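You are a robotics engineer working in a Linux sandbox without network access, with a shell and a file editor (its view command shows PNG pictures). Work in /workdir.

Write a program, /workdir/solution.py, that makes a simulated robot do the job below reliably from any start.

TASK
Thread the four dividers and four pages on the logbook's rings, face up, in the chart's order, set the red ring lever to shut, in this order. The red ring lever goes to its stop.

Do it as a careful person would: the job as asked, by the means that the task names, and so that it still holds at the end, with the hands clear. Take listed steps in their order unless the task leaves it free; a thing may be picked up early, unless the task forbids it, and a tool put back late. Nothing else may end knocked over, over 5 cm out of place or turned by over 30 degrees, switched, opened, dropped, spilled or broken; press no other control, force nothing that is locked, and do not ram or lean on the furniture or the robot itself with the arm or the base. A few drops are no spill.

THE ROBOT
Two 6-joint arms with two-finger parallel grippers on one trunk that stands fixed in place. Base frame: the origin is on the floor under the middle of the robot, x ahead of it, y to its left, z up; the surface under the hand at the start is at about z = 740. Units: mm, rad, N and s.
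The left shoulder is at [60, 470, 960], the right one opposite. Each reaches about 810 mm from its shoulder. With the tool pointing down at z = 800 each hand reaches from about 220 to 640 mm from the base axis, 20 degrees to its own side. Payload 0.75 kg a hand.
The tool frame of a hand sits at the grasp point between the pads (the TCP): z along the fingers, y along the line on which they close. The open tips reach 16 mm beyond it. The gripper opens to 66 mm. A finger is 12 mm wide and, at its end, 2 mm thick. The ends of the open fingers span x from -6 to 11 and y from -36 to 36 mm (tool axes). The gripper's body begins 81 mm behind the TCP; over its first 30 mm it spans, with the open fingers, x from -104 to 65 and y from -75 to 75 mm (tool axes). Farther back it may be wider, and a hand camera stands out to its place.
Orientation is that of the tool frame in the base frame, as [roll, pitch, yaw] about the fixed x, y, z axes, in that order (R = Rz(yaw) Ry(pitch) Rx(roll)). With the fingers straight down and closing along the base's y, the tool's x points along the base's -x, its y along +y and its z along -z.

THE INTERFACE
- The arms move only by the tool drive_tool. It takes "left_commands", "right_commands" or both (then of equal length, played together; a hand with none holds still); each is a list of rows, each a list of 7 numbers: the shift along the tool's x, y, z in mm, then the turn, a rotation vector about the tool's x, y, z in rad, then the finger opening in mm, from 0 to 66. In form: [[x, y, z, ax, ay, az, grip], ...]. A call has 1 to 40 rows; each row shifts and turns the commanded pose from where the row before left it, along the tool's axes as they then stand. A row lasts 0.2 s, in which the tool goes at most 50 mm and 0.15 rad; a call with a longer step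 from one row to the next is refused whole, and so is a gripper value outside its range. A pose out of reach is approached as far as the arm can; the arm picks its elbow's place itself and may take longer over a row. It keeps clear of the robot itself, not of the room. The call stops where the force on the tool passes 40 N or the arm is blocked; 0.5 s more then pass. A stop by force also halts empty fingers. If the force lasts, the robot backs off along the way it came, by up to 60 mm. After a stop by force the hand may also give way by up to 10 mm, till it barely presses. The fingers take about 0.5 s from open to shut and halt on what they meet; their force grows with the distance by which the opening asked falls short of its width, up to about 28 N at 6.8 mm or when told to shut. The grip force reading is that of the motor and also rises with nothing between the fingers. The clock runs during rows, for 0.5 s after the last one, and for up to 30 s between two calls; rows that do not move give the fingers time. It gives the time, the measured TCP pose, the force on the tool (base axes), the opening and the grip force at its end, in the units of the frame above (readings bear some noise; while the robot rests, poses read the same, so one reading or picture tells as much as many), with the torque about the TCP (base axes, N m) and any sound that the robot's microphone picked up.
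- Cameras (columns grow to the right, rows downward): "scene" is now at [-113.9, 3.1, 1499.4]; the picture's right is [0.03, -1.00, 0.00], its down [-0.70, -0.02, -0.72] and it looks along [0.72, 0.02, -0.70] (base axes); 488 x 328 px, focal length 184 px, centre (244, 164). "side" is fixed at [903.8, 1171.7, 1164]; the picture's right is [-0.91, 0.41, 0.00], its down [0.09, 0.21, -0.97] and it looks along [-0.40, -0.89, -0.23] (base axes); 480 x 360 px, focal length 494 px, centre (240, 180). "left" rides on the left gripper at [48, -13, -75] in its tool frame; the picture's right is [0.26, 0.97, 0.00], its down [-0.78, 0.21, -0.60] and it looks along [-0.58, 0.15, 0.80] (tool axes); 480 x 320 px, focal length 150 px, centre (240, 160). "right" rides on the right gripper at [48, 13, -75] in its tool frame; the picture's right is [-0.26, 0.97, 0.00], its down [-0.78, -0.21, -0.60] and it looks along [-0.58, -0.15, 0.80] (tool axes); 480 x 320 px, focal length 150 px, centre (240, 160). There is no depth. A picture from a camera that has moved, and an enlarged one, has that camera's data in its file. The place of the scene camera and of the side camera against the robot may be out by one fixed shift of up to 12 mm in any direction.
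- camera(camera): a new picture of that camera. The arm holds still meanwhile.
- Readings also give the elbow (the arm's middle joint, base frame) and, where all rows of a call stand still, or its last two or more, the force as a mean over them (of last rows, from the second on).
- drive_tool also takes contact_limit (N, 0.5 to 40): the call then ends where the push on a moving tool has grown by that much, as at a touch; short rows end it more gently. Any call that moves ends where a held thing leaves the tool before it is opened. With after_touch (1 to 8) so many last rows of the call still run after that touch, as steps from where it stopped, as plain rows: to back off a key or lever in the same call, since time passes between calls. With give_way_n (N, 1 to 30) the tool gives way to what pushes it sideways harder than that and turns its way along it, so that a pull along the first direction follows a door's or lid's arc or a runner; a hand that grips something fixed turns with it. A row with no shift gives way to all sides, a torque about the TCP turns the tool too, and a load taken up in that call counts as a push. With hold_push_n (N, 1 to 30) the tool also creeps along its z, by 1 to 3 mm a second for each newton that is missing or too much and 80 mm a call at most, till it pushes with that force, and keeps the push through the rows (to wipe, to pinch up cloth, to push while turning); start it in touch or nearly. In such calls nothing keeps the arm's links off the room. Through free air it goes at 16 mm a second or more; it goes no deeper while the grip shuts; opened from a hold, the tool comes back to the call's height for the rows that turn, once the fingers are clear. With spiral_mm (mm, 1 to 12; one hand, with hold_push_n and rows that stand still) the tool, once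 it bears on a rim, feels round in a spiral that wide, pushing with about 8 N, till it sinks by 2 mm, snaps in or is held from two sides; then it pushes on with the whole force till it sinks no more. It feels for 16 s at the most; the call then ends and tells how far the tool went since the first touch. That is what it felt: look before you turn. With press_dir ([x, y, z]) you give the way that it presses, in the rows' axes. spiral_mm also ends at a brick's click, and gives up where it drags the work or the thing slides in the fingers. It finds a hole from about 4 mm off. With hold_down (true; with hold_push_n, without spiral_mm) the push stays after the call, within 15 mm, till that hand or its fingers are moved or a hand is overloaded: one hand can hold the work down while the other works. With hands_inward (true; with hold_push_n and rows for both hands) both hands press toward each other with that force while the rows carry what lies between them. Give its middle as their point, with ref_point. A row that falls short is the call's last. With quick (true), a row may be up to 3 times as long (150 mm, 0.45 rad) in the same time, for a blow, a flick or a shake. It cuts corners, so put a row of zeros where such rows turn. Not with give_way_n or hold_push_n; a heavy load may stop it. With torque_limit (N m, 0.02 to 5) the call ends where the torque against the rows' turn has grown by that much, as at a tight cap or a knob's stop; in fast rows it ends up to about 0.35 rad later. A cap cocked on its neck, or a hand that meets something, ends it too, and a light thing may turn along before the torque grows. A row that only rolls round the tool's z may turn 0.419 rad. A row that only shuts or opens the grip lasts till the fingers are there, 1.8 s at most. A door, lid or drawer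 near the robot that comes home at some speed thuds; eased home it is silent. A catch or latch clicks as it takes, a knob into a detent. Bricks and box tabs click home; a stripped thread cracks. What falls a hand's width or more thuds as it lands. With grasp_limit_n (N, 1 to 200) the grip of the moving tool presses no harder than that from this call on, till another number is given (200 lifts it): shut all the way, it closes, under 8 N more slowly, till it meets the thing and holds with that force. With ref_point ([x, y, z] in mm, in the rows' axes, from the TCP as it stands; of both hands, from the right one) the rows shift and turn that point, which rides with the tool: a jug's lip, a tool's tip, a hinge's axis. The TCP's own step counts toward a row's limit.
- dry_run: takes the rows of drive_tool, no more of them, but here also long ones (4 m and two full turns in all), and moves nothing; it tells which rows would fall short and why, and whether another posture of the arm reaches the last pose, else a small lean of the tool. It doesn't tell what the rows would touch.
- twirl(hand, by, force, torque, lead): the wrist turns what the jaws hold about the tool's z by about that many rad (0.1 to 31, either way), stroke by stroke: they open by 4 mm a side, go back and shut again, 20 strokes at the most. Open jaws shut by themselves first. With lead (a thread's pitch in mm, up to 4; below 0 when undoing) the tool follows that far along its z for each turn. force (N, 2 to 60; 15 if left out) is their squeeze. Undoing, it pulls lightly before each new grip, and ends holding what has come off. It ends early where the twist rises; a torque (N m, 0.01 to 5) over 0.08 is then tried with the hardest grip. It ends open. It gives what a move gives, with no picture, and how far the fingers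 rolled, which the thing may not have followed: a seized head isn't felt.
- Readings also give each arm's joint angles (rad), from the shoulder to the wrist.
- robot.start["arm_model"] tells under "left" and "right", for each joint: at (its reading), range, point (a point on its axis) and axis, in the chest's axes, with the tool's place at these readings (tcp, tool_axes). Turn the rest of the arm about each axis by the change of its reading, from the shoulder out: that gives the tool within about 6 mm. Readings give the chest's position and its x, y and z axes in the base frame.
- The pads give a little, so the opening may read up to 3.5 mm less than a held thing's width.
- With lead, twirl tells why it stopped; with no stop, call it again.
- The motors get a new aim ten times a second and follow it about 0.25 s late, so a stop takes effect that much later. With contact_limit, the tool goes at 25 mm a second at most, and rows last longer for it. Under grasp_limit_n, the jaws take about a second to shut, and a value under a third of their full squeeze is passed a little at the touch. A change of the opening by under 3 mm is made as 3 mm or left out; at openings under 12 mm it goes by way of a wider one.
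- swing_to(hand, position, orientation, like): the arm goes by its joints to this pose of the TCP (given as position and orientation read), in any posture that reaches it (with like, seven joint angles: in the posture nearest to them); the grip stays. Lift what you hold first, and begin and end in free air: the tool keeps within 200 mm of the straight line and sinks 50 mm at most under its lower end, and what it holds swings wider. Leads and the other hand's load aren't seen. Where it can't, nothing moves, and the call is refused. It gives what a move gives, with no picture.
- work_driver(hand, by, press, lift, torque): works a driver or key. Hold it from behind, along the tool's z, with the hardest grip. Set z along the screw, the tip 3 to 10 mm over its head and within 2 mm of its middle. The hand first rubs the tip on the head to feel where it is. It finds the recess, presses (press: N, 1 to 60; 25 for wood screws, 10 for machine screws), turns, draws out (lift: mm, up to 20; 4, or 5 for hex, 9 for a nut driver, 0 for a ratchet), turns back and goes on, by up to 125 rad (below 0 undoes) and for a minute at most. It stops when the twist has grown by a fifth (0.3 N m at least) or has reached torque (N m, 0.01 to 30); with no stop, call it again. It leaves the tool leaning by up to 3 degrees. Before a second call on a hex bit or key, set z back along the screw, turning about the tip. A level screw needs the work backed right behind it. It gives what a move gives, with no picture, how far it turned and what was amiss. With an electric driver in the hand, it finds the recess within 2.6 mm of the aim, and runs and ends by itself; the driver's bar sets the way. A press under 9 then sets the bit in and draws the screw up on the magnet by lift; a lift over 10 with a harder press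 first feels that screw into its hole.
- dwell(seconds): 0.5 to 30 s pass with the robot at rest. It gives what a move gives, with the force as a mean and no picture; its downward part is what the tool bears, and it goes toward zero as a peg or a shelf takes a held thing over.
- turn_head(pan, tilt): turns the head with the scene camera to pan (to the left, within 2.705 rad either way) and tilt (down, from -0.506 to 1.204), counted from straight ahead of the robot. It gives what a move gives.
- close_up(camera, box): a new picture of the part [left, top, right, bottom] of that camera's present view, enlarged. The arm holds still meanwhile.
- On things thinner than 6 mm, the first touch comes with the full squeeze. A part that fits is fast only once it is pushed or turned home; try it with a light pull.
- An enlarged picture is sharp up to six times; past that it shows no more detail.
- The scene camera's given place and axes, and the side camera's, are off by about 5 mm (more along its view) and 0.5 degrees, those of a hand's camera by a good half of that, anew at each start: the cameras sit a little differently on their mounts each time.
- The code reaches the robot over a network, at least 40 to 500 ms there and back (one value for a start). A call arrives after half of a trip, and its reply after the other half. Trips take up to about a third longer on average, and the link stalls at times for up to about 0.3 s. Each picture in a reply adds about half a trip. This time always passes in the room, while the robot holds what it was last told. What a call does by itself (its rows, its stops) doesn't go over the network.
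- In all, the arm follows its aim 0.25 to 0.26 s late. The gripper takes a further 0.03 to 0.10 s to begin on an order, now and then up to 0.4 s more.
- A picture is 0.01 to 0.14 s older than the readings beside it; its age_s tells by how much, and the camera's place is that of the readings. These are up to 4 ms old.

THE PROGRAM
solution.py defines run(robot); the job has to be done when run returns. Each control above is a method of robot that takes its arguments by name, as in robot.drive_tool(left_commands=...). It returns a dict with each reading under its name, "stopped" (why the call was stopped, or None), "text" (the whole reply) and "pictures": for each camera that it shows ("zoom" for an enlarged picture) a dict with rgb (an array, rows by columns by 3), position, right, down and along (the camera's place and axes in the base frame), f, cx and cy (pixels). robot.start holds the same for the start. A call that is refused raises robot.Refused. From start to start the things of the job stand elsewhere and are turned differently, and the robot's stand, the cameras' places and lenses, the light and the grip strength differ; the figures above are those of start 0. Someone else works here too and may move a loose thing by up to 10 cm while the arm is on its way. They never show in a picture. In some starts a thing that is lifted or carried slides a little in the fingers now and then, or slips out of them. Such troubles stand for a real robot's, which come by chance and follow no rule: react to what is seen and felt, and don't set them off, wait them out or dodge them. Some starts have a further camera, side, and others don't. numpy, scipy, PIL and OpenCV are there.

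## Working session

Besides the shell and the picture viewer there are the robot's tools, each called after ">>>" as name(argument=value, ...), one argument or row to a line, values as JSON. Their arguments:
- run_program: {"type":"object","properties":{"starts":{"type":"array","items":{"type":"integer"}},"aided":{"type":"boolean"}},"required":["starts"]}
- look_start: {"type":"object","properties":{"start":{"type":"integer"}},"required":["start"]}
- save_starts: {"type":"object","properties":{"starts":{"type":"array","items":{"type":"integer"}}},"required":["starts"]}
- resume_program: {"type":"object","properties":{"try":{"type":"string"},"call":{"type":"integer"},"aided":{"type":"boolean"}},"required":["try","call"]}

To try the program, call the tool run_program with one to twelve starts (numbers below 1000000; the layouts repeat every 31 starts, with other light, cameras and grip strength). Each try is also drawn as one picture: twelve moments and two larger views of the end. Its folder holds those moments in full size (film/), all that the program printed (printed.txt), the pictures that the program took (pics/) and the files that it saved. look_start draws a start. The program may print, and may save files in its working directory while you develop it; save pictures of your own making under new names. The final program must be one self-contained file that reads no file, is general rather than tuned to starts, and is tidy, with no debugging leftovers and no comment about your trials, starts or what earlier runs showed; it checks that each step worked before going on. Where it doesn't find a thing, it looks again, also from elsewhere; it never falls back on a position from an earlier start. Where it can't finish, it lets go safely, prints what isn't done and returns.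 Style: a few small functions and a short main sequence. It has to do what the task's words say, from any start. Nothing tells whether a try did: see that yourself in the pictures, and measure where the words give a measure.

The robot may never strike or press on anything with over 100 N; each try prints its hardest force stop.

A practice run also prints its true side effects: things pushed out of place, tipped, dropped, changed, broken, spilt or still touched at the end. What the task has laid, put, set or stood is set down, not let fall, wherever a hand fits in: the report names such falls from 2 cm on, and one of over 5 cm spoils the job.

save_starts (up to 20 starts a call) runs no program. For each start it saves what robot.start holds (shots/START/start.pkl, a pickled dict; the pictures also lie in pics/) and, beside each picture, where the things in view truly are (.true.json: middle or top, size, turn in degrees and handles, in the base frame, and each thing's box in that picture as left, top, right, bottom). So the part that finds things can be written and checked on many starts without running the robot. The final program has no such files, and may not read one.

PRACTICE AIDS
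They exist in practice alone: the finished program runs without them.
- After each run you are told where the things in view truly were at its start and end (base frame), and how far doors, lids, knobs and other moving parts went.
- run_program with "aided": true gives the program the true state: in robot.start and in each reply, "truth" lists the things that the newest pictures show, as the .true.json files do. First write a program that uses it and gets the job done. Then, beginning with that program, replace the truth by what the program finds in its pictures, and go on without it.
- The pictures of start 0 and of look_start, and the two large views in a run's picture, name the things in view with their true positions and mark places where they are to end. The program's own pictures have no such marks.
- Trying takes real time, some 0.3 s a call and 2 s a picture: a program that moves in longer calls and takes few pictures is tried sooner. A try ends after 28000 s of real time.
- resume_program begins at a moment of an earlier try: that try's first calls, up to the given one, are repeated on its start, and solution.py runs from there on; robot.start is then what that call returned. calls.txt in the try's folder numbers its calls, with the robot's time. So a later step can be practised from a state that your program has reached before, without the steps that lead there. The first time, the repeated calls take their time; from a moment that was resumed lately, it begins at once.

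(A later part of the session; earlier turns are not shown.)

```bash
cd /workdir && wc -l src/*.py && cat src/a_base.py
```

```text
  249 src/a_base.py
  186 src/b_arm.py
  275 src/c_see.py
   38 src/d_room.py
  337 src/e_job.py
 1085 total
"""File four dividers and four pages on the logbook's rings, then shut the rings.

Units are mm and rad, poses are 4 x 4 matrices. A sheet's frame has its origin between
its two holes, x toward its heading and z out of its face; the binder's frame lies
likewise between its two posts. The world frame is the base frame as the scene camera
sees it; each arm is calibrated against that by its own camera.
"""
from contextlib import suppress
from copy import deepcopy
from itertools import product
from operator import itemgetter

import cv2
import numpy as np
from numpy.linalg import inv, norm
from scipy.spatial.transform import Rotation

TABLE = 740.0
LEVEL = {"binder": TABLE + 2.6, "page": TABLE + 21.7, "divider": TABLE + 47.0}
COLOURS = ("red", "yellow", "green", "blue")
TINT = {"white": (0, .3, .7), "dark": (-.3, -.4, -.3),
        "red": (1, -1, 0), "yellow": (0, 1, -1), "green": (-1, 1, 0), "blue": (-1, 0, 1)}
TIP = np.array([3.0, 0.0, 16.0])  # where the fingertips meet, in the tool frame


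class Trouble(Exception):
    """A step did not work."""


# ---------------------------------------------------------------- geometry

def turn(vector):
    return cv2.Rodrigues(np.array(vector, float))[0]


def turn_vector(matrix):
    return Rotation.from_matrix(matrix[:3, :3]).as_rotvec()


def swivel(start, end):
    """The least turn that takes one direction to the other."""
    axis = np.cross(start, end)
    return turn(axis / (norm(axis) + 1e-12) * np.arctan2(norm(axis), np.dot(start, end)))


def frame(place=(0, 0, 0), axes=np.eye(3)):
    pose = np.eye(4)
    pose[:3, :3], pose[:3, 3] = axes, place
    return pose


def step(twist):
    return frame(twist[:3], turn(twist[3:6]))


def twist_of(pose):
    return np.r_[pose[:3, 3], turn_vector(pose)]


def span(first, second):
    """By how many mm two poses differ, for things the size of a sheet."""
    twist = twist_of(inv(first) @ second)
    return max(norm(twist[:3]), 80 * norm(twist[3:]))


def flat(x, y, yaw, z=0.0):
    return frame((x, y, z), turn([0, 0, yaw]))


def put(pose, points):
    return np.asarray(points, float) @ pose[:3, :3].T + pose[:3, 3]


def yaw_of(pose):
    return np.arctan2(pose[1, 0], pose[0, 0])


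def grid(*spans):
    return np.stack(np.meshgrid(*[np.linspace(*span) for span in spans]), -1).reshape(-1, len(spans))


def tool_at(tip, heading, pitch, roll):
    """The tool pose with the fingertips at tip. Angles are in degrees; at a roll of 0
    the tool's y points up, at 180 down, and at 90 its x points up."""
    heading, pitch, roll = np.radians([heading, pitch, roll])
    level = np.array([[0, 0, 1], [1, 0, 0], [0, 1, 0]], float)
    axes = turn([0, 0, heading]) @ turn([0, pitch, 0]) @ level @ turn([0, 0, roll])
    return frame(tip, axes) @ frame(-TIP)


# ---------------------------------------------------------------- fitting outlines to pictures

class View:
    """A picture and its camera. Pixels that are not free are left out of every fit."""

    def __init__(self, picture):
        axes = np.column_stack([picture[key] for key in ("right", "down", "along")])
        self.pose = frame(picture["position"], Rotation.from_matrix(axes).as_matrix())
        self.f, self.centre = picture["f"], np.array([picture["cx"], picture["cy"]])
        self.rgb = cv2.GaussianBlur(picture["rgb"].astype(np.float32), (0, 0), .7)
        self.size = np.array(self.rgb.shape[1::-1])
        self.free = np.ones(self.rgb.shape[:2], np.float32)

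    def pixel(self, points, pose=None):
        pose = self.pose if pose is None else pose
        local = (np.asarray(points, float) - pose[:3, 3]) @ pose[:3, :3]
        return self.centre + self.f * local[..., :2] / np.maximum(local[..., 2:], .01)

    def ray(self, pixels):
        plane = (np.asarray(pixels, float) - self.centre) / self.f
        return np.insert(plane, 2, 1, axis=-1) @ self.pose[:3, :3].T

    def on_level(self, pixels, z):
        ray = self.ray(pixels)
        return self.pose[:3, 3] + ray * (z - self.pose[2, 3]) / ray[..., 2:]

    def hide(self, points, margin=4):
        """Leave out the part of the picture that a thing with these points covers."""
        points = points[put(inv(self.pose), points)[:, 2] > 5]
        if len(points) > 2:
            hull = cv2.convexHull(self.pixel(points).astype(np.int32))
            cv2.polylines(cv2.fillConvexPoly(self.free, hull, 0), [hull], True, 0, 2 * margin)


def sample(image, pixels):
    """The image's values at a 2-d grid of pixel places; zero outside it."""
    at = (np.clip(pixels, -99, 9999) - .5).astype(np.float32)
    return cv2.remap(image, at[..., 0], at[..., 1], cv2.INTER_LINEAR)


def edge_line(corners, tint, gap=6.0):
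    """Rows of (point, tangent, tint) along a line that has this tint on its left."""
    corners = np.array([(*corner, 0)[:3] for corner in corners], float)
    rows = []
    for a, b in zip(corners, corners[1:]):
        count = max(1, int(norm(b - a) / gap))
        rows += [np.r_[a + (b - a) * (k + .5) / count, (b - a) / norm(b - a), TINT[tint]]
                 for k in range(count)]
    return np.array(rows)


def edge_box(x0, x1, y0, y1, tint, gap=6.0):
    return edge_line([(x0, y0), (x1, y0), (x1, y1), (x0, y1), (x0, y0)], tint, gap)


def hole_rim(tint):
    angles = np.linspace(0, -2 * np.pi, 17)
    return edge_line(4 * np.c_[np.cos(angles), np.sin(angles)], tint)


def punched(edges, rim):
    return np.concatenate([edges] + [placed(frame(hole), rim) for hole in HOLES])


def placed(pose, edges):
    return np.c_[put(pose, edges[:, :3]), edges[:, 3:6] @ pose[:3, :3].T, edges[:, 6:]]


def showing(view, poses, edges):
    """How well the edges show at each of these camera poses."""
    at, ahead = (view.pixel((points - poses[:, None, :3, 3]) @ poses[:, :3, :3], np.eye(4))
                 for points in (edges[..., :3], edges[..., :3] + edges[..., 3:6]))
    length = norm(ahead - at, axis=2, keepdims=True) + 1e-9
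    across = 3 * (ahead - at)[..., ::-1] * [-1, 1] / length
    drop = ((sample(view.rgb, at - across) - sample(view.rgb, at + across)) * edges[..., 6:]).sum(2)
    free = sample(view.free, at - across) * sample(view.free, at + across)
    return (np.clip(drop, -40, 40) * free * np.minimum(length[..., 0], .2)).sum(1)


def match_edges(view, pose, edges, reach):
    """Seek each edge point's step within reach pixels: (found, pixel, normal, in view)."""
    at = view.pixel(edges[:, :3], pose)
    along = view.pixel(edges[:, :3] + .2 * edges[:, 3:6], pose) - at
    along /= norm(along, axis=1, keepdims=True) + 1e-9
    normal = along[:, ::-1] * [-1, 1]
    offsets = np.arange(-reach - 1, reach + 1.1, .5)
    places = at[:, None] + offsets[:, None] * normal[:, None]
    colour = sum(sample(view.rgb, places + k * along[:, None]) for k in (-1, 0, 1)) / 3
    free = sample(view.free, places) > .99
    drop = ((colour[:, :-2] - colour[:, 2:]) * edges[:, None, 6:]).sum(2)
    before, here, after = drop[:, :-2], drop[:, 1:-1], drop[:, 2:]
    peak = (here >= before) & (here > after) & (here > 4) & free[:, :-4] & free[:, 4:]
    offsets = offsets[2:-2]
    best = np.arange(len(at)), (here * peak * np.exp(-.5 * (offsets / (reach + 1)) ** 2)).argmax(1)
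    bend = np.minimum(before[best] - 2 * here[best] + after[best], -1e-6)
    offset = offsets[best[1]] + .25 * (before[best] - after[best]) / bend
    return peak[best], at + offset[:, None] * normal, normal, free[:, free.shape[1] // 2]


class Fit:
    """Fit numbers x, expected within their spread about zero, so that model(x), a list of
    (view, camera pose, edges), lies on the pictures."""

    def __init__(self, model, spread, reaches=(10, 7, 4, 2, 2), start=0):
        spread = np.array(spread, float)
        self.x = np.zeros(len(spread)) + start
        for reach in reaches:
            matches = [match_edges(*part, reach) for part in model(self.x)]

            def misfit(x):
                return np.concatenate([
                    ((view.pixel(edges[ok, :3], pose) - pixel[ok]) * normal[ok]).sum(1)
                    for (view, pose, edges), (ok, pixel, normal, _) in zip(model(x), matches)])

            now = misfit(self.x)
            slopes = np.column_stack([(misfit(self.x + d / 1e3) - now) * 1e3 for d in np.diag(spread)])
            change = np.zeros(len(spread))
            for scale in np.geomspace(1.5 * reach, max(.8, reach / 3), 6):
                weight = (1 + ((now + slopes @ change) / scale) ** 2) ** -2 / (.3 + reach / 4) ** 2
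                firmness = slopes.T @ (slopes * weight[:, None]) + np.eye(len(spread))
                change = -np.linalg.solve(firmness, slopes.T @ (weight * now) + self.x / spread)
            self.x = self.x + change * spread
        self.seen = np.concatenate([match[3] for match in matches])
        self.hit = np.concatenate([match[0] for match in matches])
        self.hit[self.hit] = abs(misfit(self.x)) < 1.2
        self.share = (self.hit & self.seen).sum() / max(self.seen.sum(), 1)
        self.covariance = inv(firmness) * np.outer(spread, spread)


def seek(model, spread, count=1500, reaches=(10, 8, 5, 3, 2, 2)):
    """The best of several fits, started from the most promising of many guesses."""
    def scores(guesses):
        shown = 0
        for parts in zip(*map(model, guesses)):
            views, poses, edges = zip(*parts)
            shown += showing(views[0], np.array(poses), edges[0] if edges[0] is edges[1] else np.array(edges))
        return shown / (1 + norm(np.divide(guesses, spread), axis=1) ** 2 / 100)

    guesses = np.random.default_rng(0).normal(size=(count, len(spread))) * spread
    fits = [Fit(model, spread, reaches, x) for x in (0, *guesses[scores(guesses).argsort()[-count // 500:]])]
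    return fits[scores([fit.x for fit in fits]).argmax()]


def outline_of(kind, colour):
    if kind == "page":
        return np.r_[edge_box(-85.5, 85.5, -98, 10, "white"), edge_box(44, 79.5, -94, -11, colour)]
    if kind == "divider":
        return edge_box(-85.5, 85.5, -98, 20, colour)
    return np.concatenate([edge_box(-92, 92, *span, "white")
                           for span in ((-107.2, 42.8), (49, 92.5), (99, 247))])


BINDER = ("binder", "white")
SHEETS = [(kind, colour) for kind in ("divider", "page") for colour in COLOURS]
OUTLINE = {thing: outline_of(*thing) for thing in SHEETS + [BINDER]}
TAB_AT_FOOT = ("divider", "blue")
LEFT_EDGE = {"page": 10, "divider": 20}
HOLES = np.array([(-40.0, 0, 0), (40.0, 0, 0)])
POSTS = HOLES + (0, 0, 30)  # their tips
```

```bash
cd /workdir && cat src/b_arm.py src/d_room.py
```

```text
# ---------------------------------------------------------------- the arms

def finger_outline(opening):
    lines = []
    for s in (1, -1):
        y = opening / 2
        back = [(14.85, s * (y + 17.6), -19), (7.8, s * (y + 2.1), 16)]
        pad = [(7.8, s * y, 16), (-1.95, s * y, 16), (-20.4, s * (y + 5.1), -34)]
        lines += [edge_line(line[::s], "dark", 1.7) for line in (back, pad)]
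    return np.concatenate(lines)


class Arm:
    """One arm. Its readings are off by some degrees, so it is steered through a model of
    those errors that is fitted anew whenever its camera has found where the hand truly is."""

    JOINTS = [0, 1, 3, 4, 5, 6]
    # joint offsets, joint sag per N m, shift and turn of the base, shift and turn of the tool
    SPREAD = np.repeat([.05, .01, 5, .005, 2.5, .005], [6, 6, 3, 3, 3, 3])
    DRIFT = np.repeat([.004, 0, 0, 0, .7, .003], [6, 6, 3, 3, 3, 3])

    def __init__(self, robot, side):
        self.robot, self.side, self.sign = robot, side, 1 if side == "left" else -1
        start, model = robot.start, robot.start["arm_model"][side]
        chest = frame(start["chest position"])
        self.points = put(chest, model["point"])[self.JOINTS]
        self.axes = np.array(model["axis"])[self.JOINTS]
        self.axes /= norm(self.axes, axis=1, keepdims=True)
        self.zero = np.array(model["at"])[self.JOINTS]
        self.limits = np.array(model["range"])[self.JOINTS].T + [[.03], [-.03]]
        axes = Rotation.from_matrix(np.array(model["tool_axes"]).T).as_matrix()
        self.home = chest @ frame(model["tcp"], axes)
        self.errors, self.doubt = np.zeros(len(self.SPREAD)), np.diag(self.SPREAD ** 2)
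        self.slack = np.array([[3, 22, 5, 6, 8, 3], [3, 8, 5, 1, 0, 3]]) / 1e3
        self.opening, self.empty_width = 66, 0
        self.note(start)
        self.aim = self.reading
        view = self.whole = View(start["pictures"][side])
        self.given_mount, fingers = inv(self.reading) @ view.pose, finger_outline(self.width)
        fit = Fit(lambda x: [(view, frame(x) @ self.given_mount, fingers)], [3] * 3, (14, 10, 7, 4, 2, 2))
        self.mount = frame(fit.x) @ self.given_mount

    def note(self, reply):
        value = {key[len(self.side) + 1:]: reply[key] for key in reply if key.startswith(self.side)}
        self.q, self.width = np.array(value["joint angles"])[self.JOINTS], value["width"]
        self.force = np.array(value["force"])  # debug
        self.read(frame(value["position"], Rotation.from_euler("xyz", value["orientation"]).as_matrix()))

    def read(self, pose):
        self.reading, self.q = pose, self.solve(pose, self.q, true=False)[0]

    def chain(self, q):
        """The tool's pose as it would be read, and each joint's point and axis."""
        pose, points, axes = np.eye(4), [], []
        for point, axis, angle in zip(self.points, self.axes, q - self.zero):
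            points.append(pose[:3, :3] @ point + pose[:3, 3])
            axes.append(pose[:3, :3] @ axis)
            bend = turn(axis * angle)
            pose = pose @ frame(point - bend @ point, bend)
        return pose @ self.home, np.array(points), np.array(axes)

    def loads(self, q):
        """Roughly the torque of the arm's weight on each joint, in N m."""
        pose, points, axes = self.chain(q)
        weights = ((points[2], 8, 2), (points[4], 7, 3), (put(pose, (-10, 0, -110)), 10, 6))
        torque = np.zeros(6)
        for centre, weight, count in weights:
            lever = (centre - points) / 1e3
            torque[:count] += (weight * (axes[:, 1] * lever[:, 0] - axes[:, 0] * lever[:, 1]))[:count]
        return torque

    def true_at(self, q, errors=None, loads=None):
        errors = self.errors if errors is None else errors
        loads = self.loads(q) if loads is None else loads
        return step(errors[12:18]) @ self.chain(q + errors[:6] + errors[6:12] * loads)[0] @ step(errors[18:])

    @property
    def pose(self):
        return self.true_at(self.q)

    def solve(self, goal, q, true=True):
        """Joint readings near q that bring the tool to the goal, and by how much they miss it."""
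        for _ in range(40):
            pose, points, axes = self.chain(q)
            pose = self.true_at(q) if true else pose
            miss = np.r_[goal[:3, 3] - pose[:3, 3], 200 * turn_vector(goal[:3, :3] @ pose[:3, :3].T)]
            if norm(miss) < .02:
                break
            slopes = np.r_[np.cross(axes, pose[:3, 3] - points).T, 200 * axes.T]
            change = np.linalg.solve(slopes.T @ slopes + 25 * np.eye(6), slopes.T @ miss)
            q = np.clip(q + change * min(1, .4 / abs(change).max()), *self.limits)
        return q, norm(miss)

    def posture(self, goal):
        """Joint readings for the goal with the wrist bent the way it is at the start, or None."""
        for roll in (0, 1.5, -1.5):
            q, miss = self.solve(goal, np.array([.4, .3, 1.8, roll, 1, -roll]))
            if miss < .5 and q[4] > .15 and q[2] > .45:
                return q
        return None

    def commands(self, postures):
        aims = [self.aim] + [self.chain(q)[0] for q in postures]
        rows = [[*twist_of(inv(a) @ b).tolist(), float(self.opening)] for a, b in zip(aims, aims[1:])]
        return {self.side + "_commands": rows}

    def play(self, postures):
        for first in range(0, len(postures), 40):
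            some = postures[first:first + 40]
            reply = self.robot.drive_tool(**self.commands(some))
            self.note(reply)
            self.aim = self.chain(some[-1])[0]
            if reply["stopped"] or "out of reach" in reply["text"]:
                self.aim = self.reading
                raise Trouble(f"the {self.side} arm was stopped: {reply['stopped'] or 'out of reach'}")

    def anchor(self):
        """Set the aim outright, since moves are relative and one that fell short leaves it unknown."""
        angles = Rotation.from_matrix(self.aim[:3, :3]).as_euler("xyz")
        self.note(self.robot.swing_to(hand=self.side, position=self.aim[:3, 3].tolist(),
                                      orientation=angles.tolist(), like=np.insert(self.q, 2, 0).tolist()))

    def reaches(self, *goals):
        """Whether the arm can take these poses in turn without meeting the robot itself."""
        postures = [self.posture(goal) for goal in goals]
        if any(q is None for q in postures):
            return False
        way = [*np.linspace(self.aimed(), postures[0], 20), *postures[1:]]
        return "short" not in self.robot.dry_run(**self.commands(way))["text"]

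    def next_posture(self, goal, q):
        q, miss = self.solve(goal, q)
        if miss > 1:
            raise Trouble(f"a way is out of the {self.side} arm's reach")
        return q

    def aimed(self):
        return self.solve(self.aim, self.q, true=False)[0]

    def swing(self, goal):
        """Go to the goal by the joints."""
        first, last = self.aimed(), self.posture(goal)
        if last is None:
            raise Trouble(f"a pose is out of the {self.side} arm's reach")
        way = [self.chain(q)[0] for q in np.linspace(first, last, 9)]
        steps = np.array([twist_of(inv(a) @ b) for a, b in zip(way, way[1:])])
        count = 8 * max(norm(steps[:, :3], axis=1).max() / 42, norm(steps[:, 3:], axis=1).max() / .13)
        self.play(np.linspace(first, last, int(count) + 2)[1:])

    def go(self, *goals, pace=30):
        """Go straight through the goals, by pace mm a row."""
        postures = [self.aimed()]
        for goal in goals:
            pose = self.true_at(postures[-1])
            twist = twist_of(inv(pose) @ goal)
            count = int(max(norm(twist[:3]) / pace, norm(twist[3:]) / min(.12, pace / 200))) + 1
            for share in np.linspace(0, 1, count + 1)[1:]:
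                postures.append(self.next_posture(pose @ step(twist * share), postures[-1]))
        self.play(postures[1:])

    def glide(self, *goals, pace=3):
        """Follow a short way closely: aim each joint ahead by the slack that friction leaves it."""
        postures, q = [], self.q
        for goal in goals:
            target = self.next_posture(goal, q)
            way = np.sign(target - q) * (abs(target - q) > .0012)
            index = (way > 0).astype(int), np.arange(6)
            count = int(max(span(self.true_at(q), goal) / pace, abs(target - q).max() / .04)) + 1
            postures += list(np.linspace(q, target, count + 1)[1:] + way * self.slack[index])
            q = target
        self.play(postures + postures[-1:] * 2 + [q + (self.slack[1] - self.slack[0]) / 2])
        self.slack[index] = np.clip(self.slack[index] + .5 * way * (q - self.q), -.01, .035)

    def settle(self, goal, within, tries=3):
        for _ in range(tries):
            if span(self.pose, goal) > within:
                self.glide(goal, pace=10)

    def jaws(self, opening):
        self.opening = opening
        self.play([self.aimed()] * 2)

    @property
    def holds(self):
        return self.opening == 0 and self.width > self.empty_width + .08

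# ---------------------------------------------------------------- keeping clear

def hand_points(sign, opening):
    """Points all over the fingers and the gripper's body, in the tool frame."""
    across, out, back, side = grid((0, 1, 5), (0, 1, 5), (0, 1, 20), (-1, 1, 2)).T
    back = 96 * back ** 1.5
    x0, x1 = np.maximum(-2 - .37 * back, -28), np.minimum(8 + .2 * back, 23)
    y0, y1 = np.minimum(.1 * back, 5), np.minimum(2 + .44 * back, 26)
    fingers = np.c_[x0 + (x1 - x0) * across, side * (opening / 2 + y0 + (y1 - y0) * out), 16 - back]
    rail = grid((-22, 18, 4), (-75, 75, 25), (-105, -80, 3))
    camera = grid((40, 65, 2), (-10, 10, 3), (-97, -77, 3)) - (0, 14 * sign, 0)
    bracket = grid((-112, 18, 8), (-24, 24, 3), (-140, -100, 3))
    wrist = grid((-30, 30, 3), (-30, 30, 3), (-230, -140, 5))
    return fingers, np.r_[rail, camera, bracket, wrist]


def gap_to(points, boxes):
    """The least distance of the points from boxes given as (pose, low corner, high corner)."""
    gaps = []
    for pose, low, high in boxes:
        local = put(inv(pose), points)
        out = np.maximum(low - local, local - high)
        gaps.append((norm(np.maximum(out, 0), axis=1) + np.minimum(out.max(1), 0)).min())
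    return min(gaps)


def sheet_box(kind, pose):
    return (pose, (-86, -98, -1), (86, 10, 0)) if kind == "page" else (pose, (-86, -98, -2), (86, 20, 0))


def rack_boxes(page):
    """The wooden block under a page, the one for the divider behind it, and their base."""
    return [(page, (-63.5, -117, -22), (95, 19, -1)), (page, (141, -117, -22), (263, 19, 23)),
            (page, (95, -117, -22), (141, 19, -14))]


FURNITURE = [(np.eye(4), (190, -900, 0), (1200, 900, TABLE)), (np.eye(4), (-300, -560, 0), (180, 560, 833))]
```

```bash
cd /workdir && cat src/c_see.py
```

```text
# ---------------------------------------------------------------- seeing

# hue, its play and the least saturation
HUES = {"red": (4, 13, .4), "yellow": (49, 10, .55), "green": (132, 30, .27), "blue": (217, 25, .3)}


def coloured(view, colour):
    hue, richness, light = cv2.split(cv2.cvtColor(view.rgb / 255, cv2.COLOR_RGB2HSV))
    middle, play, least = HUES[colour]
    return view.free * (abs((hue - middle + 180) % 360 - 180) < play) * (richness > least) * (light > .15)


def has_colour(view, thing, poses):
    """For each pose, whether the picture has the thing's colour where it belongs."""
    if thing == BINDER:
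        return np.ones(len(poses), bool)
    mask = cv2.dilate(coloured(view, thing[1]), np.ones((5, 5)))

    def filled(x0, x1):
        spots = grid((x0, x1, 2), (-80, -20, 4), (0, 0, 1), (1, 1, 1)) @ np.transpose(poses, (0, 2, 1))
        return sample(mask, view.pixel(spots[..., :3])).mean(1) > .6

    return filled(56, 68) & ~filled(-60, 0) if thing[0] == "page" else filled(-60, 0)


def blobs(view, colour):
    mask = cv2.morphologyEx(coloured(view, colour).astype(np.uint8), cv2.MORPH_CLOSE, np.ones((3, 3)))
    found = cv2.findContours(mask, cv2.RETR_EXTERNAL, cv2.CHAIN_APPROX_NONE)[0]
    return [blob[:, 0] for blob in sorted(found, key=cv2.contourArea, reverse=True) if len(blob) > 15]


def box_around(view, point, zoom):
    half = view.size / zoom / 2
    middle = np.clip(view.pixel(point), half, view.size - half)
    return np.r_[middle - half, middle + half].tolist()


def apart(first, second):
    """How far a sheet's holes are at one pose from where they are at the other."""
    return norm((put(first, HOLES) - put(second, HOLES))[:, :2], axis=1).max()


def fit_lying(view, thing, guess):
    """How much of a lying thing's outline shows near the guess, and at which pose."""
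    fit = seek(lambda x: [(view, inv(guess @ flat(*x)) @ view.pose, OUTLINE[thing])], (8, 8, .08), 2000, (5, 3, 2, 2))
    tints = np.unique(OUTLINE[thing][:, 6:], axis=0, return_inverse=True)[1].ravel()
    expected = np.maximum(np.bincount(tints, fit.seen), np.bincount(tints) / 2)
    return (np.bincount(tints, fit.hit) / expected).min(), guess @ flat(*fit.x)


def lies_at(view, thing, pose):
    fit = Fit(lambda x: [(view, view.pose, placed(pose @ flat(*x), OUTLINE[thing]))], (5, 5, .05), (5, 3, 2))
    debug("target", round(fit.share, 2), fit.x)
    return fit.share > .45 and apart(pose, pose @ flat(*fit.x)) < 5


class Scene:
    """The scene camera, and the places of the things as it has seen them."""

    def __init__(self, robot):
        self.robot, self.correction, self.places = robot, np.eye(4), {}
        robot.turn_head(pan=0, tilt=.87)
        self.whole = View(robot.camera(camera="scene")["pictures"]["scene"])

    def view(self, point, zoom):
        view = View(self.robot.close_up(camera="scene", box=box_around(self.whole, point, zoom))["pictures"]["zoom"])
        view.pose = view.pose @ self.correction
        return view

    def edges(self):
        return np.concatenate([placed(pose, OUTLINE[thing]) for thing, pose in self.places.items()])

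    def check(self, thing, guess, least=.45):
        """The thing's pose if it lies near the guess, else None; and the picture."""
        view = self.view(put(guess, OUTLINE[thing][:, :3].mean(0)), 5)
        share, pose = fit_lying(view, thing, guess)
        debug("check", thing, round(share, 2), twist_of(inv(guess) @ pose)[[0, 1, 5]] * [1, 1, 57], show=[(view, view.pose, placed(pose, OUTLINE[thing]))])
        return (pose if share > least and has_colour(view, thing, [pose]).all() else None), view

    def find(self, thing, overview):
        guesses = np.tile(flat(0, 0, 0, LEVEL[thing[0]]), (41 * 101 * 13, 1, 1))
        spots = grid((220, 700, 41), (-600, 600, 101), (-.6, .6, 13))
        guesses[:, :2, 3], guesses[:, :3, :3] = spots[:, :2], Rotation.from_rotvec(spots * (0, 0, 1)).as_matrix()
        batches = [some[has_colour(overview, thing, some)] for some in np.array_split(guesses, 20)]
        scores = [showing(overview, inv(some) @ overview.pose, OUTLINE[thing][::4]) if len(some) else [] for some in batches]
        best = np.concatenate(batches)[np.concatenate(scores).argsort()[-6:]]
        fits = [fit_lying(overview, thing, guess) for guess in best]
        for _, guess in sorted(fits, key=lambda fit: -fit[0])[:2]:
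            pose, view = self.check(thing, guess)
            if pose is not None:
                self.places[thing] = pose
                return view
        raise Trouble(f"the {thing[1]} {thing[0]} is not to be seen")

    def locate(self, thing):
        """Look where the thing is now: where it was, or else anywhere."""
        pose = self.check(thing, self.places[thing])[0] if thing in self.places else None
        if pose is None:
            self.find(thing, self.overview())
        else:
            self.places[thing] = pose
        return self.places[thing]

    def overview(self):
        return self.view((430, 0, TABLE), 1.5)

    def survey(self):
        overview, views = self.overview(), {}
        for things in (SHEETS, [BINDER]):
            views.update({thing: self.find(thing, overview) for thing in things})
            self.true_up(views)

    def true_up(self, views):
        """Correct the camera's pose by the things' known sizes and heights, given a view of each."""
        def poses(x):
            return {thing: self.places[thing] @ flat(*move) for thing, move in zip(views, x[6:].reshape(-1, 3))}

        fit = Fit(lambda x: [(views[thing], views[thing].pose @ step(x), placed(pose, OUTLINE[thing]))
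                             for thing, pose in poses(x).items()],
                  [7] * 3 + [.008] * 3 + [30, 30, .1] * len(views), (5, 3, 2, 2))
        self.places.update(poses(fit.x))
        self.correction = self.correction @ step(fit.x)
        for view in views.values():
            view.pose = view.pose @ step(fit.x)
        debug("survey", twist_of(self.correction) * [1, 1, 1, 57, 57, 57], fit.share)

    def read_chart(self):
        """The chart shows two rows of four: dividers in full colour, pages by their headers."""
        view = self.view((780, 30, TABLE + 130), 2.2)
        for thing, pose in self.places.items():
            view.hide(put(pose, OUTLINE[thing][:, :3]), 1)
        paper = (view.rgb.min(2) > .75 * view.rgb.max(2)) & (view.rgb.min(2) > 90)
        spots = {}
        for colour in COLOURS:
            drawn = []
            for blob in blobs(view, colour):
                inside = cv2.fillConvexPoly(np.zeros(paper.shape, np.uint8), cv2.convexHull(blob), 1)
                around = cv2.dilate(inside, np.ones((9, 9))) > cv2.dilate(inside, np.ones((5, 5)))
                if paper[around].mean() > .85 and view.free[around].all():
                    drawn.append((blob[:, 0].mean(), blob[:, 1].min()))
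            spots.update(zip((("divider", colour), ("page", colour)), drawn))
        if len(spots) < len(SHEETS):
            raise Trouble("the chart cannot be read")
        rows = sorted(spots, key=lambda thing: spots[thing][1])
        return sorted(rows[:4], key=spots.get) + sorted(rows[4:], key=spots.get)


def hand_view(arm, point=None):
    """A picture from the hand's camera with its fingers left out, enlarged about the point if given."""
    if point is None:
        view = View(arm.robot.camera(camera=arm.side)["pictures"][arm.side])
    else:
        arm.whole.pose = arm.pose @ arm.mount
        view = View(arm.robot.close_up(camera=arm.side, box=box_around(arm.whole, point, 2))["pictures"]["zoom"])
    arm.read(view.pose @ inv(arm.given_mount))
    view.pose = arm.pose @ arm.mount
    fingers = put(arm.pose, hand_points(arm.sign, arm.width)[0])
    view.hide(fingers[::2])
    view.hide(fingers[1::2])
    return view


def fix_hand(arm, scene, sheet=None):
    """Find where the hand truly is from the things that its camera sees past the held sheet.
    Gives the picture, or None if it does not match them."""
    view, loads = hand_view(arm), arm.loads(arm.q)
    view.free[cv2.dilate(view.rgb.max(2), np.ones((9, 9))) < 70] = 0
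    if sheet:
        view.hide(sheet.outline(), 10)
    play, edges = np.linalg.cholesky(arm.doubt + np.diag(arm.DRIFT ** 2)), scene.edges()
    fit = seek(lambda x: [(view, arm.true_at(arm.q, arm.errors + play @ x, loads) @ arm.mount, edges)], np.ones(len(play)))
    pose = arm.true_at(arm.q, arm.errors + play @ fit.x)  # debug
    debug("fix", arm.side, twist_of(inv(arm.pose) @ pose) * [1, 1, 1, 57, 57, 57], round(norm(fit.x), 1), fit.hit.sum(), fit.seen.sum(), show=[(view, pose @ arm.mount, scene.edges())])
    if fit.hit.sum() < (100 if sheet else 25) or norm(fit.x) > 10 * fit.share - 3:
        return None
    arm.errors, arm.doubt = arm.errors + play @ fit.x, play @ fit.covariance @ play.T
    view.pose = arm.pose @ arm.mount
    return view


def fit_hole(views, middle, rim):
    shifts = grid(*[(-6, 6, 9)] * 3)
    poses = inv([middle @ frame(shift) for shift in shifts])
    start = shifts[sum(showing(view, poses @ view.pose, rim) for view in views).argmax()]
    return Fit(lambda x: [(view, view.pose, placed(middle @ frame(x), rim)) for view in views], [4] * 3, (3, 2, 2), start)


class HeldSheet:
    """A sheet pinched by one hand, which has just shut on it where it was at this pose."""

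    def __init__(self, thing, arm, pose):
        self.thing, self.arm, self.seen_well = thing, arm, False
        self.held = inv(arm.pose @ frame(TIP)) @ pose  # seen from the fingertips
        self.flatten()

    def flatten(self):
        """Take it to lie flat in the plane between the pads."""
        self.held = frame(axes=swivel(self.held[:3, 2], (0, -self.arm.sign, 0))) @ self.held
        self.held[1, 3], self.bend = 0, np.zeros(6)

    def pose(self):
        return self.arm.pose @ frame(TIP) @ self.held

    def tool_for(self, pose):
        return pose @ inv(frame(TIP) @ self.held)

    def drooping(self):
        """How it sits in the right hand's fingers when it is held out flat."""
        return frame(axes=turn([.28 * (self.thing[0] == "page"), 0, 0])) @ self.held

    def bent(self, rows, more=0):
        """The rows with their points moved as the sheet is bent. They sag and draw in a little;
        a page whose ends sag droops less as a whole, and one that twists also leans."""
        bend, out = self.bend + more, rows[:, :2] + (0, 44)
        u, v = (out / (85, 54)).T
        wings = 1.5 * np.hypot(u, .4) - .6
        sag = np.c_[wings, u * v, v * v, wings * v, u ** 3, wings - u * u] @ bend
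        out = out * (1 - .6 * sag ** 2 / (out ** 2).sum(1))[:, None]
        points = np.c_[out + (0, 34), sag] @ turn([.0105 * bend[0], .014 * bend[1], 0]) - (0, 78, 0)
        return np.c_[points, rows[:, 3:]]

    def outline(self):
        return put(self.pose(), self.bent(OUTLINE[self.thing][:, :3]))

    def fit_to(self, views, edges, spread, count, least):
        """Find how it has slid and turned in the fingers (six numbers) and how it is bent (six)."""
        fingertips, pose = self.arm.pose @ frame(TIP), self.pose()

        def slipped(x):
            return frame(fingertips[:3, 3]) @ step(x) @ frame(-fingertips[:3, 3]) @ pose

        def model(x):
            back, shape = inv(slipped(x)), self.bent(edges, x[6:])
            return [(view, back @ view.pose, shape) for view in views]

        fit = seek(model, spread * (1 if self.thing[0] == "page" else np.repeat((1, .5, .01), (3, 3, 6))), count)
        debug("sheet", fit.x * np.repeat([1, 57, 1], [3, 3, 6]), round(fit.share, 2), show=model(fit.x))
        if fit.share < least:
            raise Trouble("it is not to be seen in the fingers")
        self.held, self.bend = inv(fingertips) @ slipped(fit.x), self.bend + fit.x[6:]
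        return fit.share

    def locate(self, scene):
        """Find the hanging sheet, seen from behind, as a patch of the colour that its middle has."""
        view = scene.view(put(self.pose(), (0, -44, 0)), 3)
        middle = view.pixel(put(self.pose(), grid((-50, 10, 5), (-70, -20, 5), (0, 0, 1))))
        unlike = norm(view.rgb - np.median(sample(view.rgb, middle[None])[0], 0), axis=2)
        view.rgb = np.dstack([120 - 120 * np.exp(-unlike / 80)] * 3)
        edges = punched(edge_box(-85, 85, -97.5, LEFT_EDGE[self.thing[0]] - .5, "white"), hole_rim("white"))
        self.fit_to([view], edges, np.array([.7, 6, 6, .25, .08, .25] + [1.5] * 6), 12000, .62)

    def find_holes(self, scene, watcher):
        """Where the two holes are, as the scene camera and the other hand's camera see them.
        The binder's place is brought up to date as well."""
        binder, kind = scene.places[BINDER], self.thing[0]
        views = [scene.view(put(binder, (10, 0, 30)), 6), hand_view(watcher, put(binder, (0, 15, 25)))]
        behind = deepcopy(views)
        for view in behind:
            view.hide(self.outline(), 8)
        fit = seek(lambda x: [(view, inv(binder @ flat(*x[:3])) @ view.pose @ step(x[3:] * k), OUTLINE[BINDER])
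                              for k, view in enumerate(behind)], [5, 5, .03] + [1] * 3 + [.005] * 3, 1000, (7, 4, 2, 2))
        if fit.share < .5:
            raise Trouble("the binder is not where it was seen")
        scene.places[BINDER], views[1].pose = binder @ flat(*fit.x[:3]), views[1].pose @ step(fit.x[3:])
        debug("binder", fit.x[:6], round(fit.share, 2))
        rim = hole_rim("white" if kind == "page" else self.thing[1])
        edges = punched(OUTLINE[self.thing], rim[::2])
        share = self.fit_to(views, edges, np.array([3, 3, 3, .1, .06, .04, 9, 5, 3, 3, 4, 6]), 4000, .45)
        middles = [self.pose() @ frame(middle) for middle in self.bent(HOLES)]
        fits = [fit_hole(views, middle, rim) for middle in middles]
        debug("rims", np.ravel([f.x for f in fits]), [f.hit.reshape(2, -1).sum(1).tolist() for f in fits])
        plain = [fit.hit.reshape(2, -1).sum(1).min() > 5 and norm(fit.x) < 18 * (1 - share) + 1 for fit in fits]
        self.seen_well = share > .7 or all(plain)
        return np.array([put(middle, fit.x * seen) for middle, fit, seen in zip(middles, fits, plain)])
```

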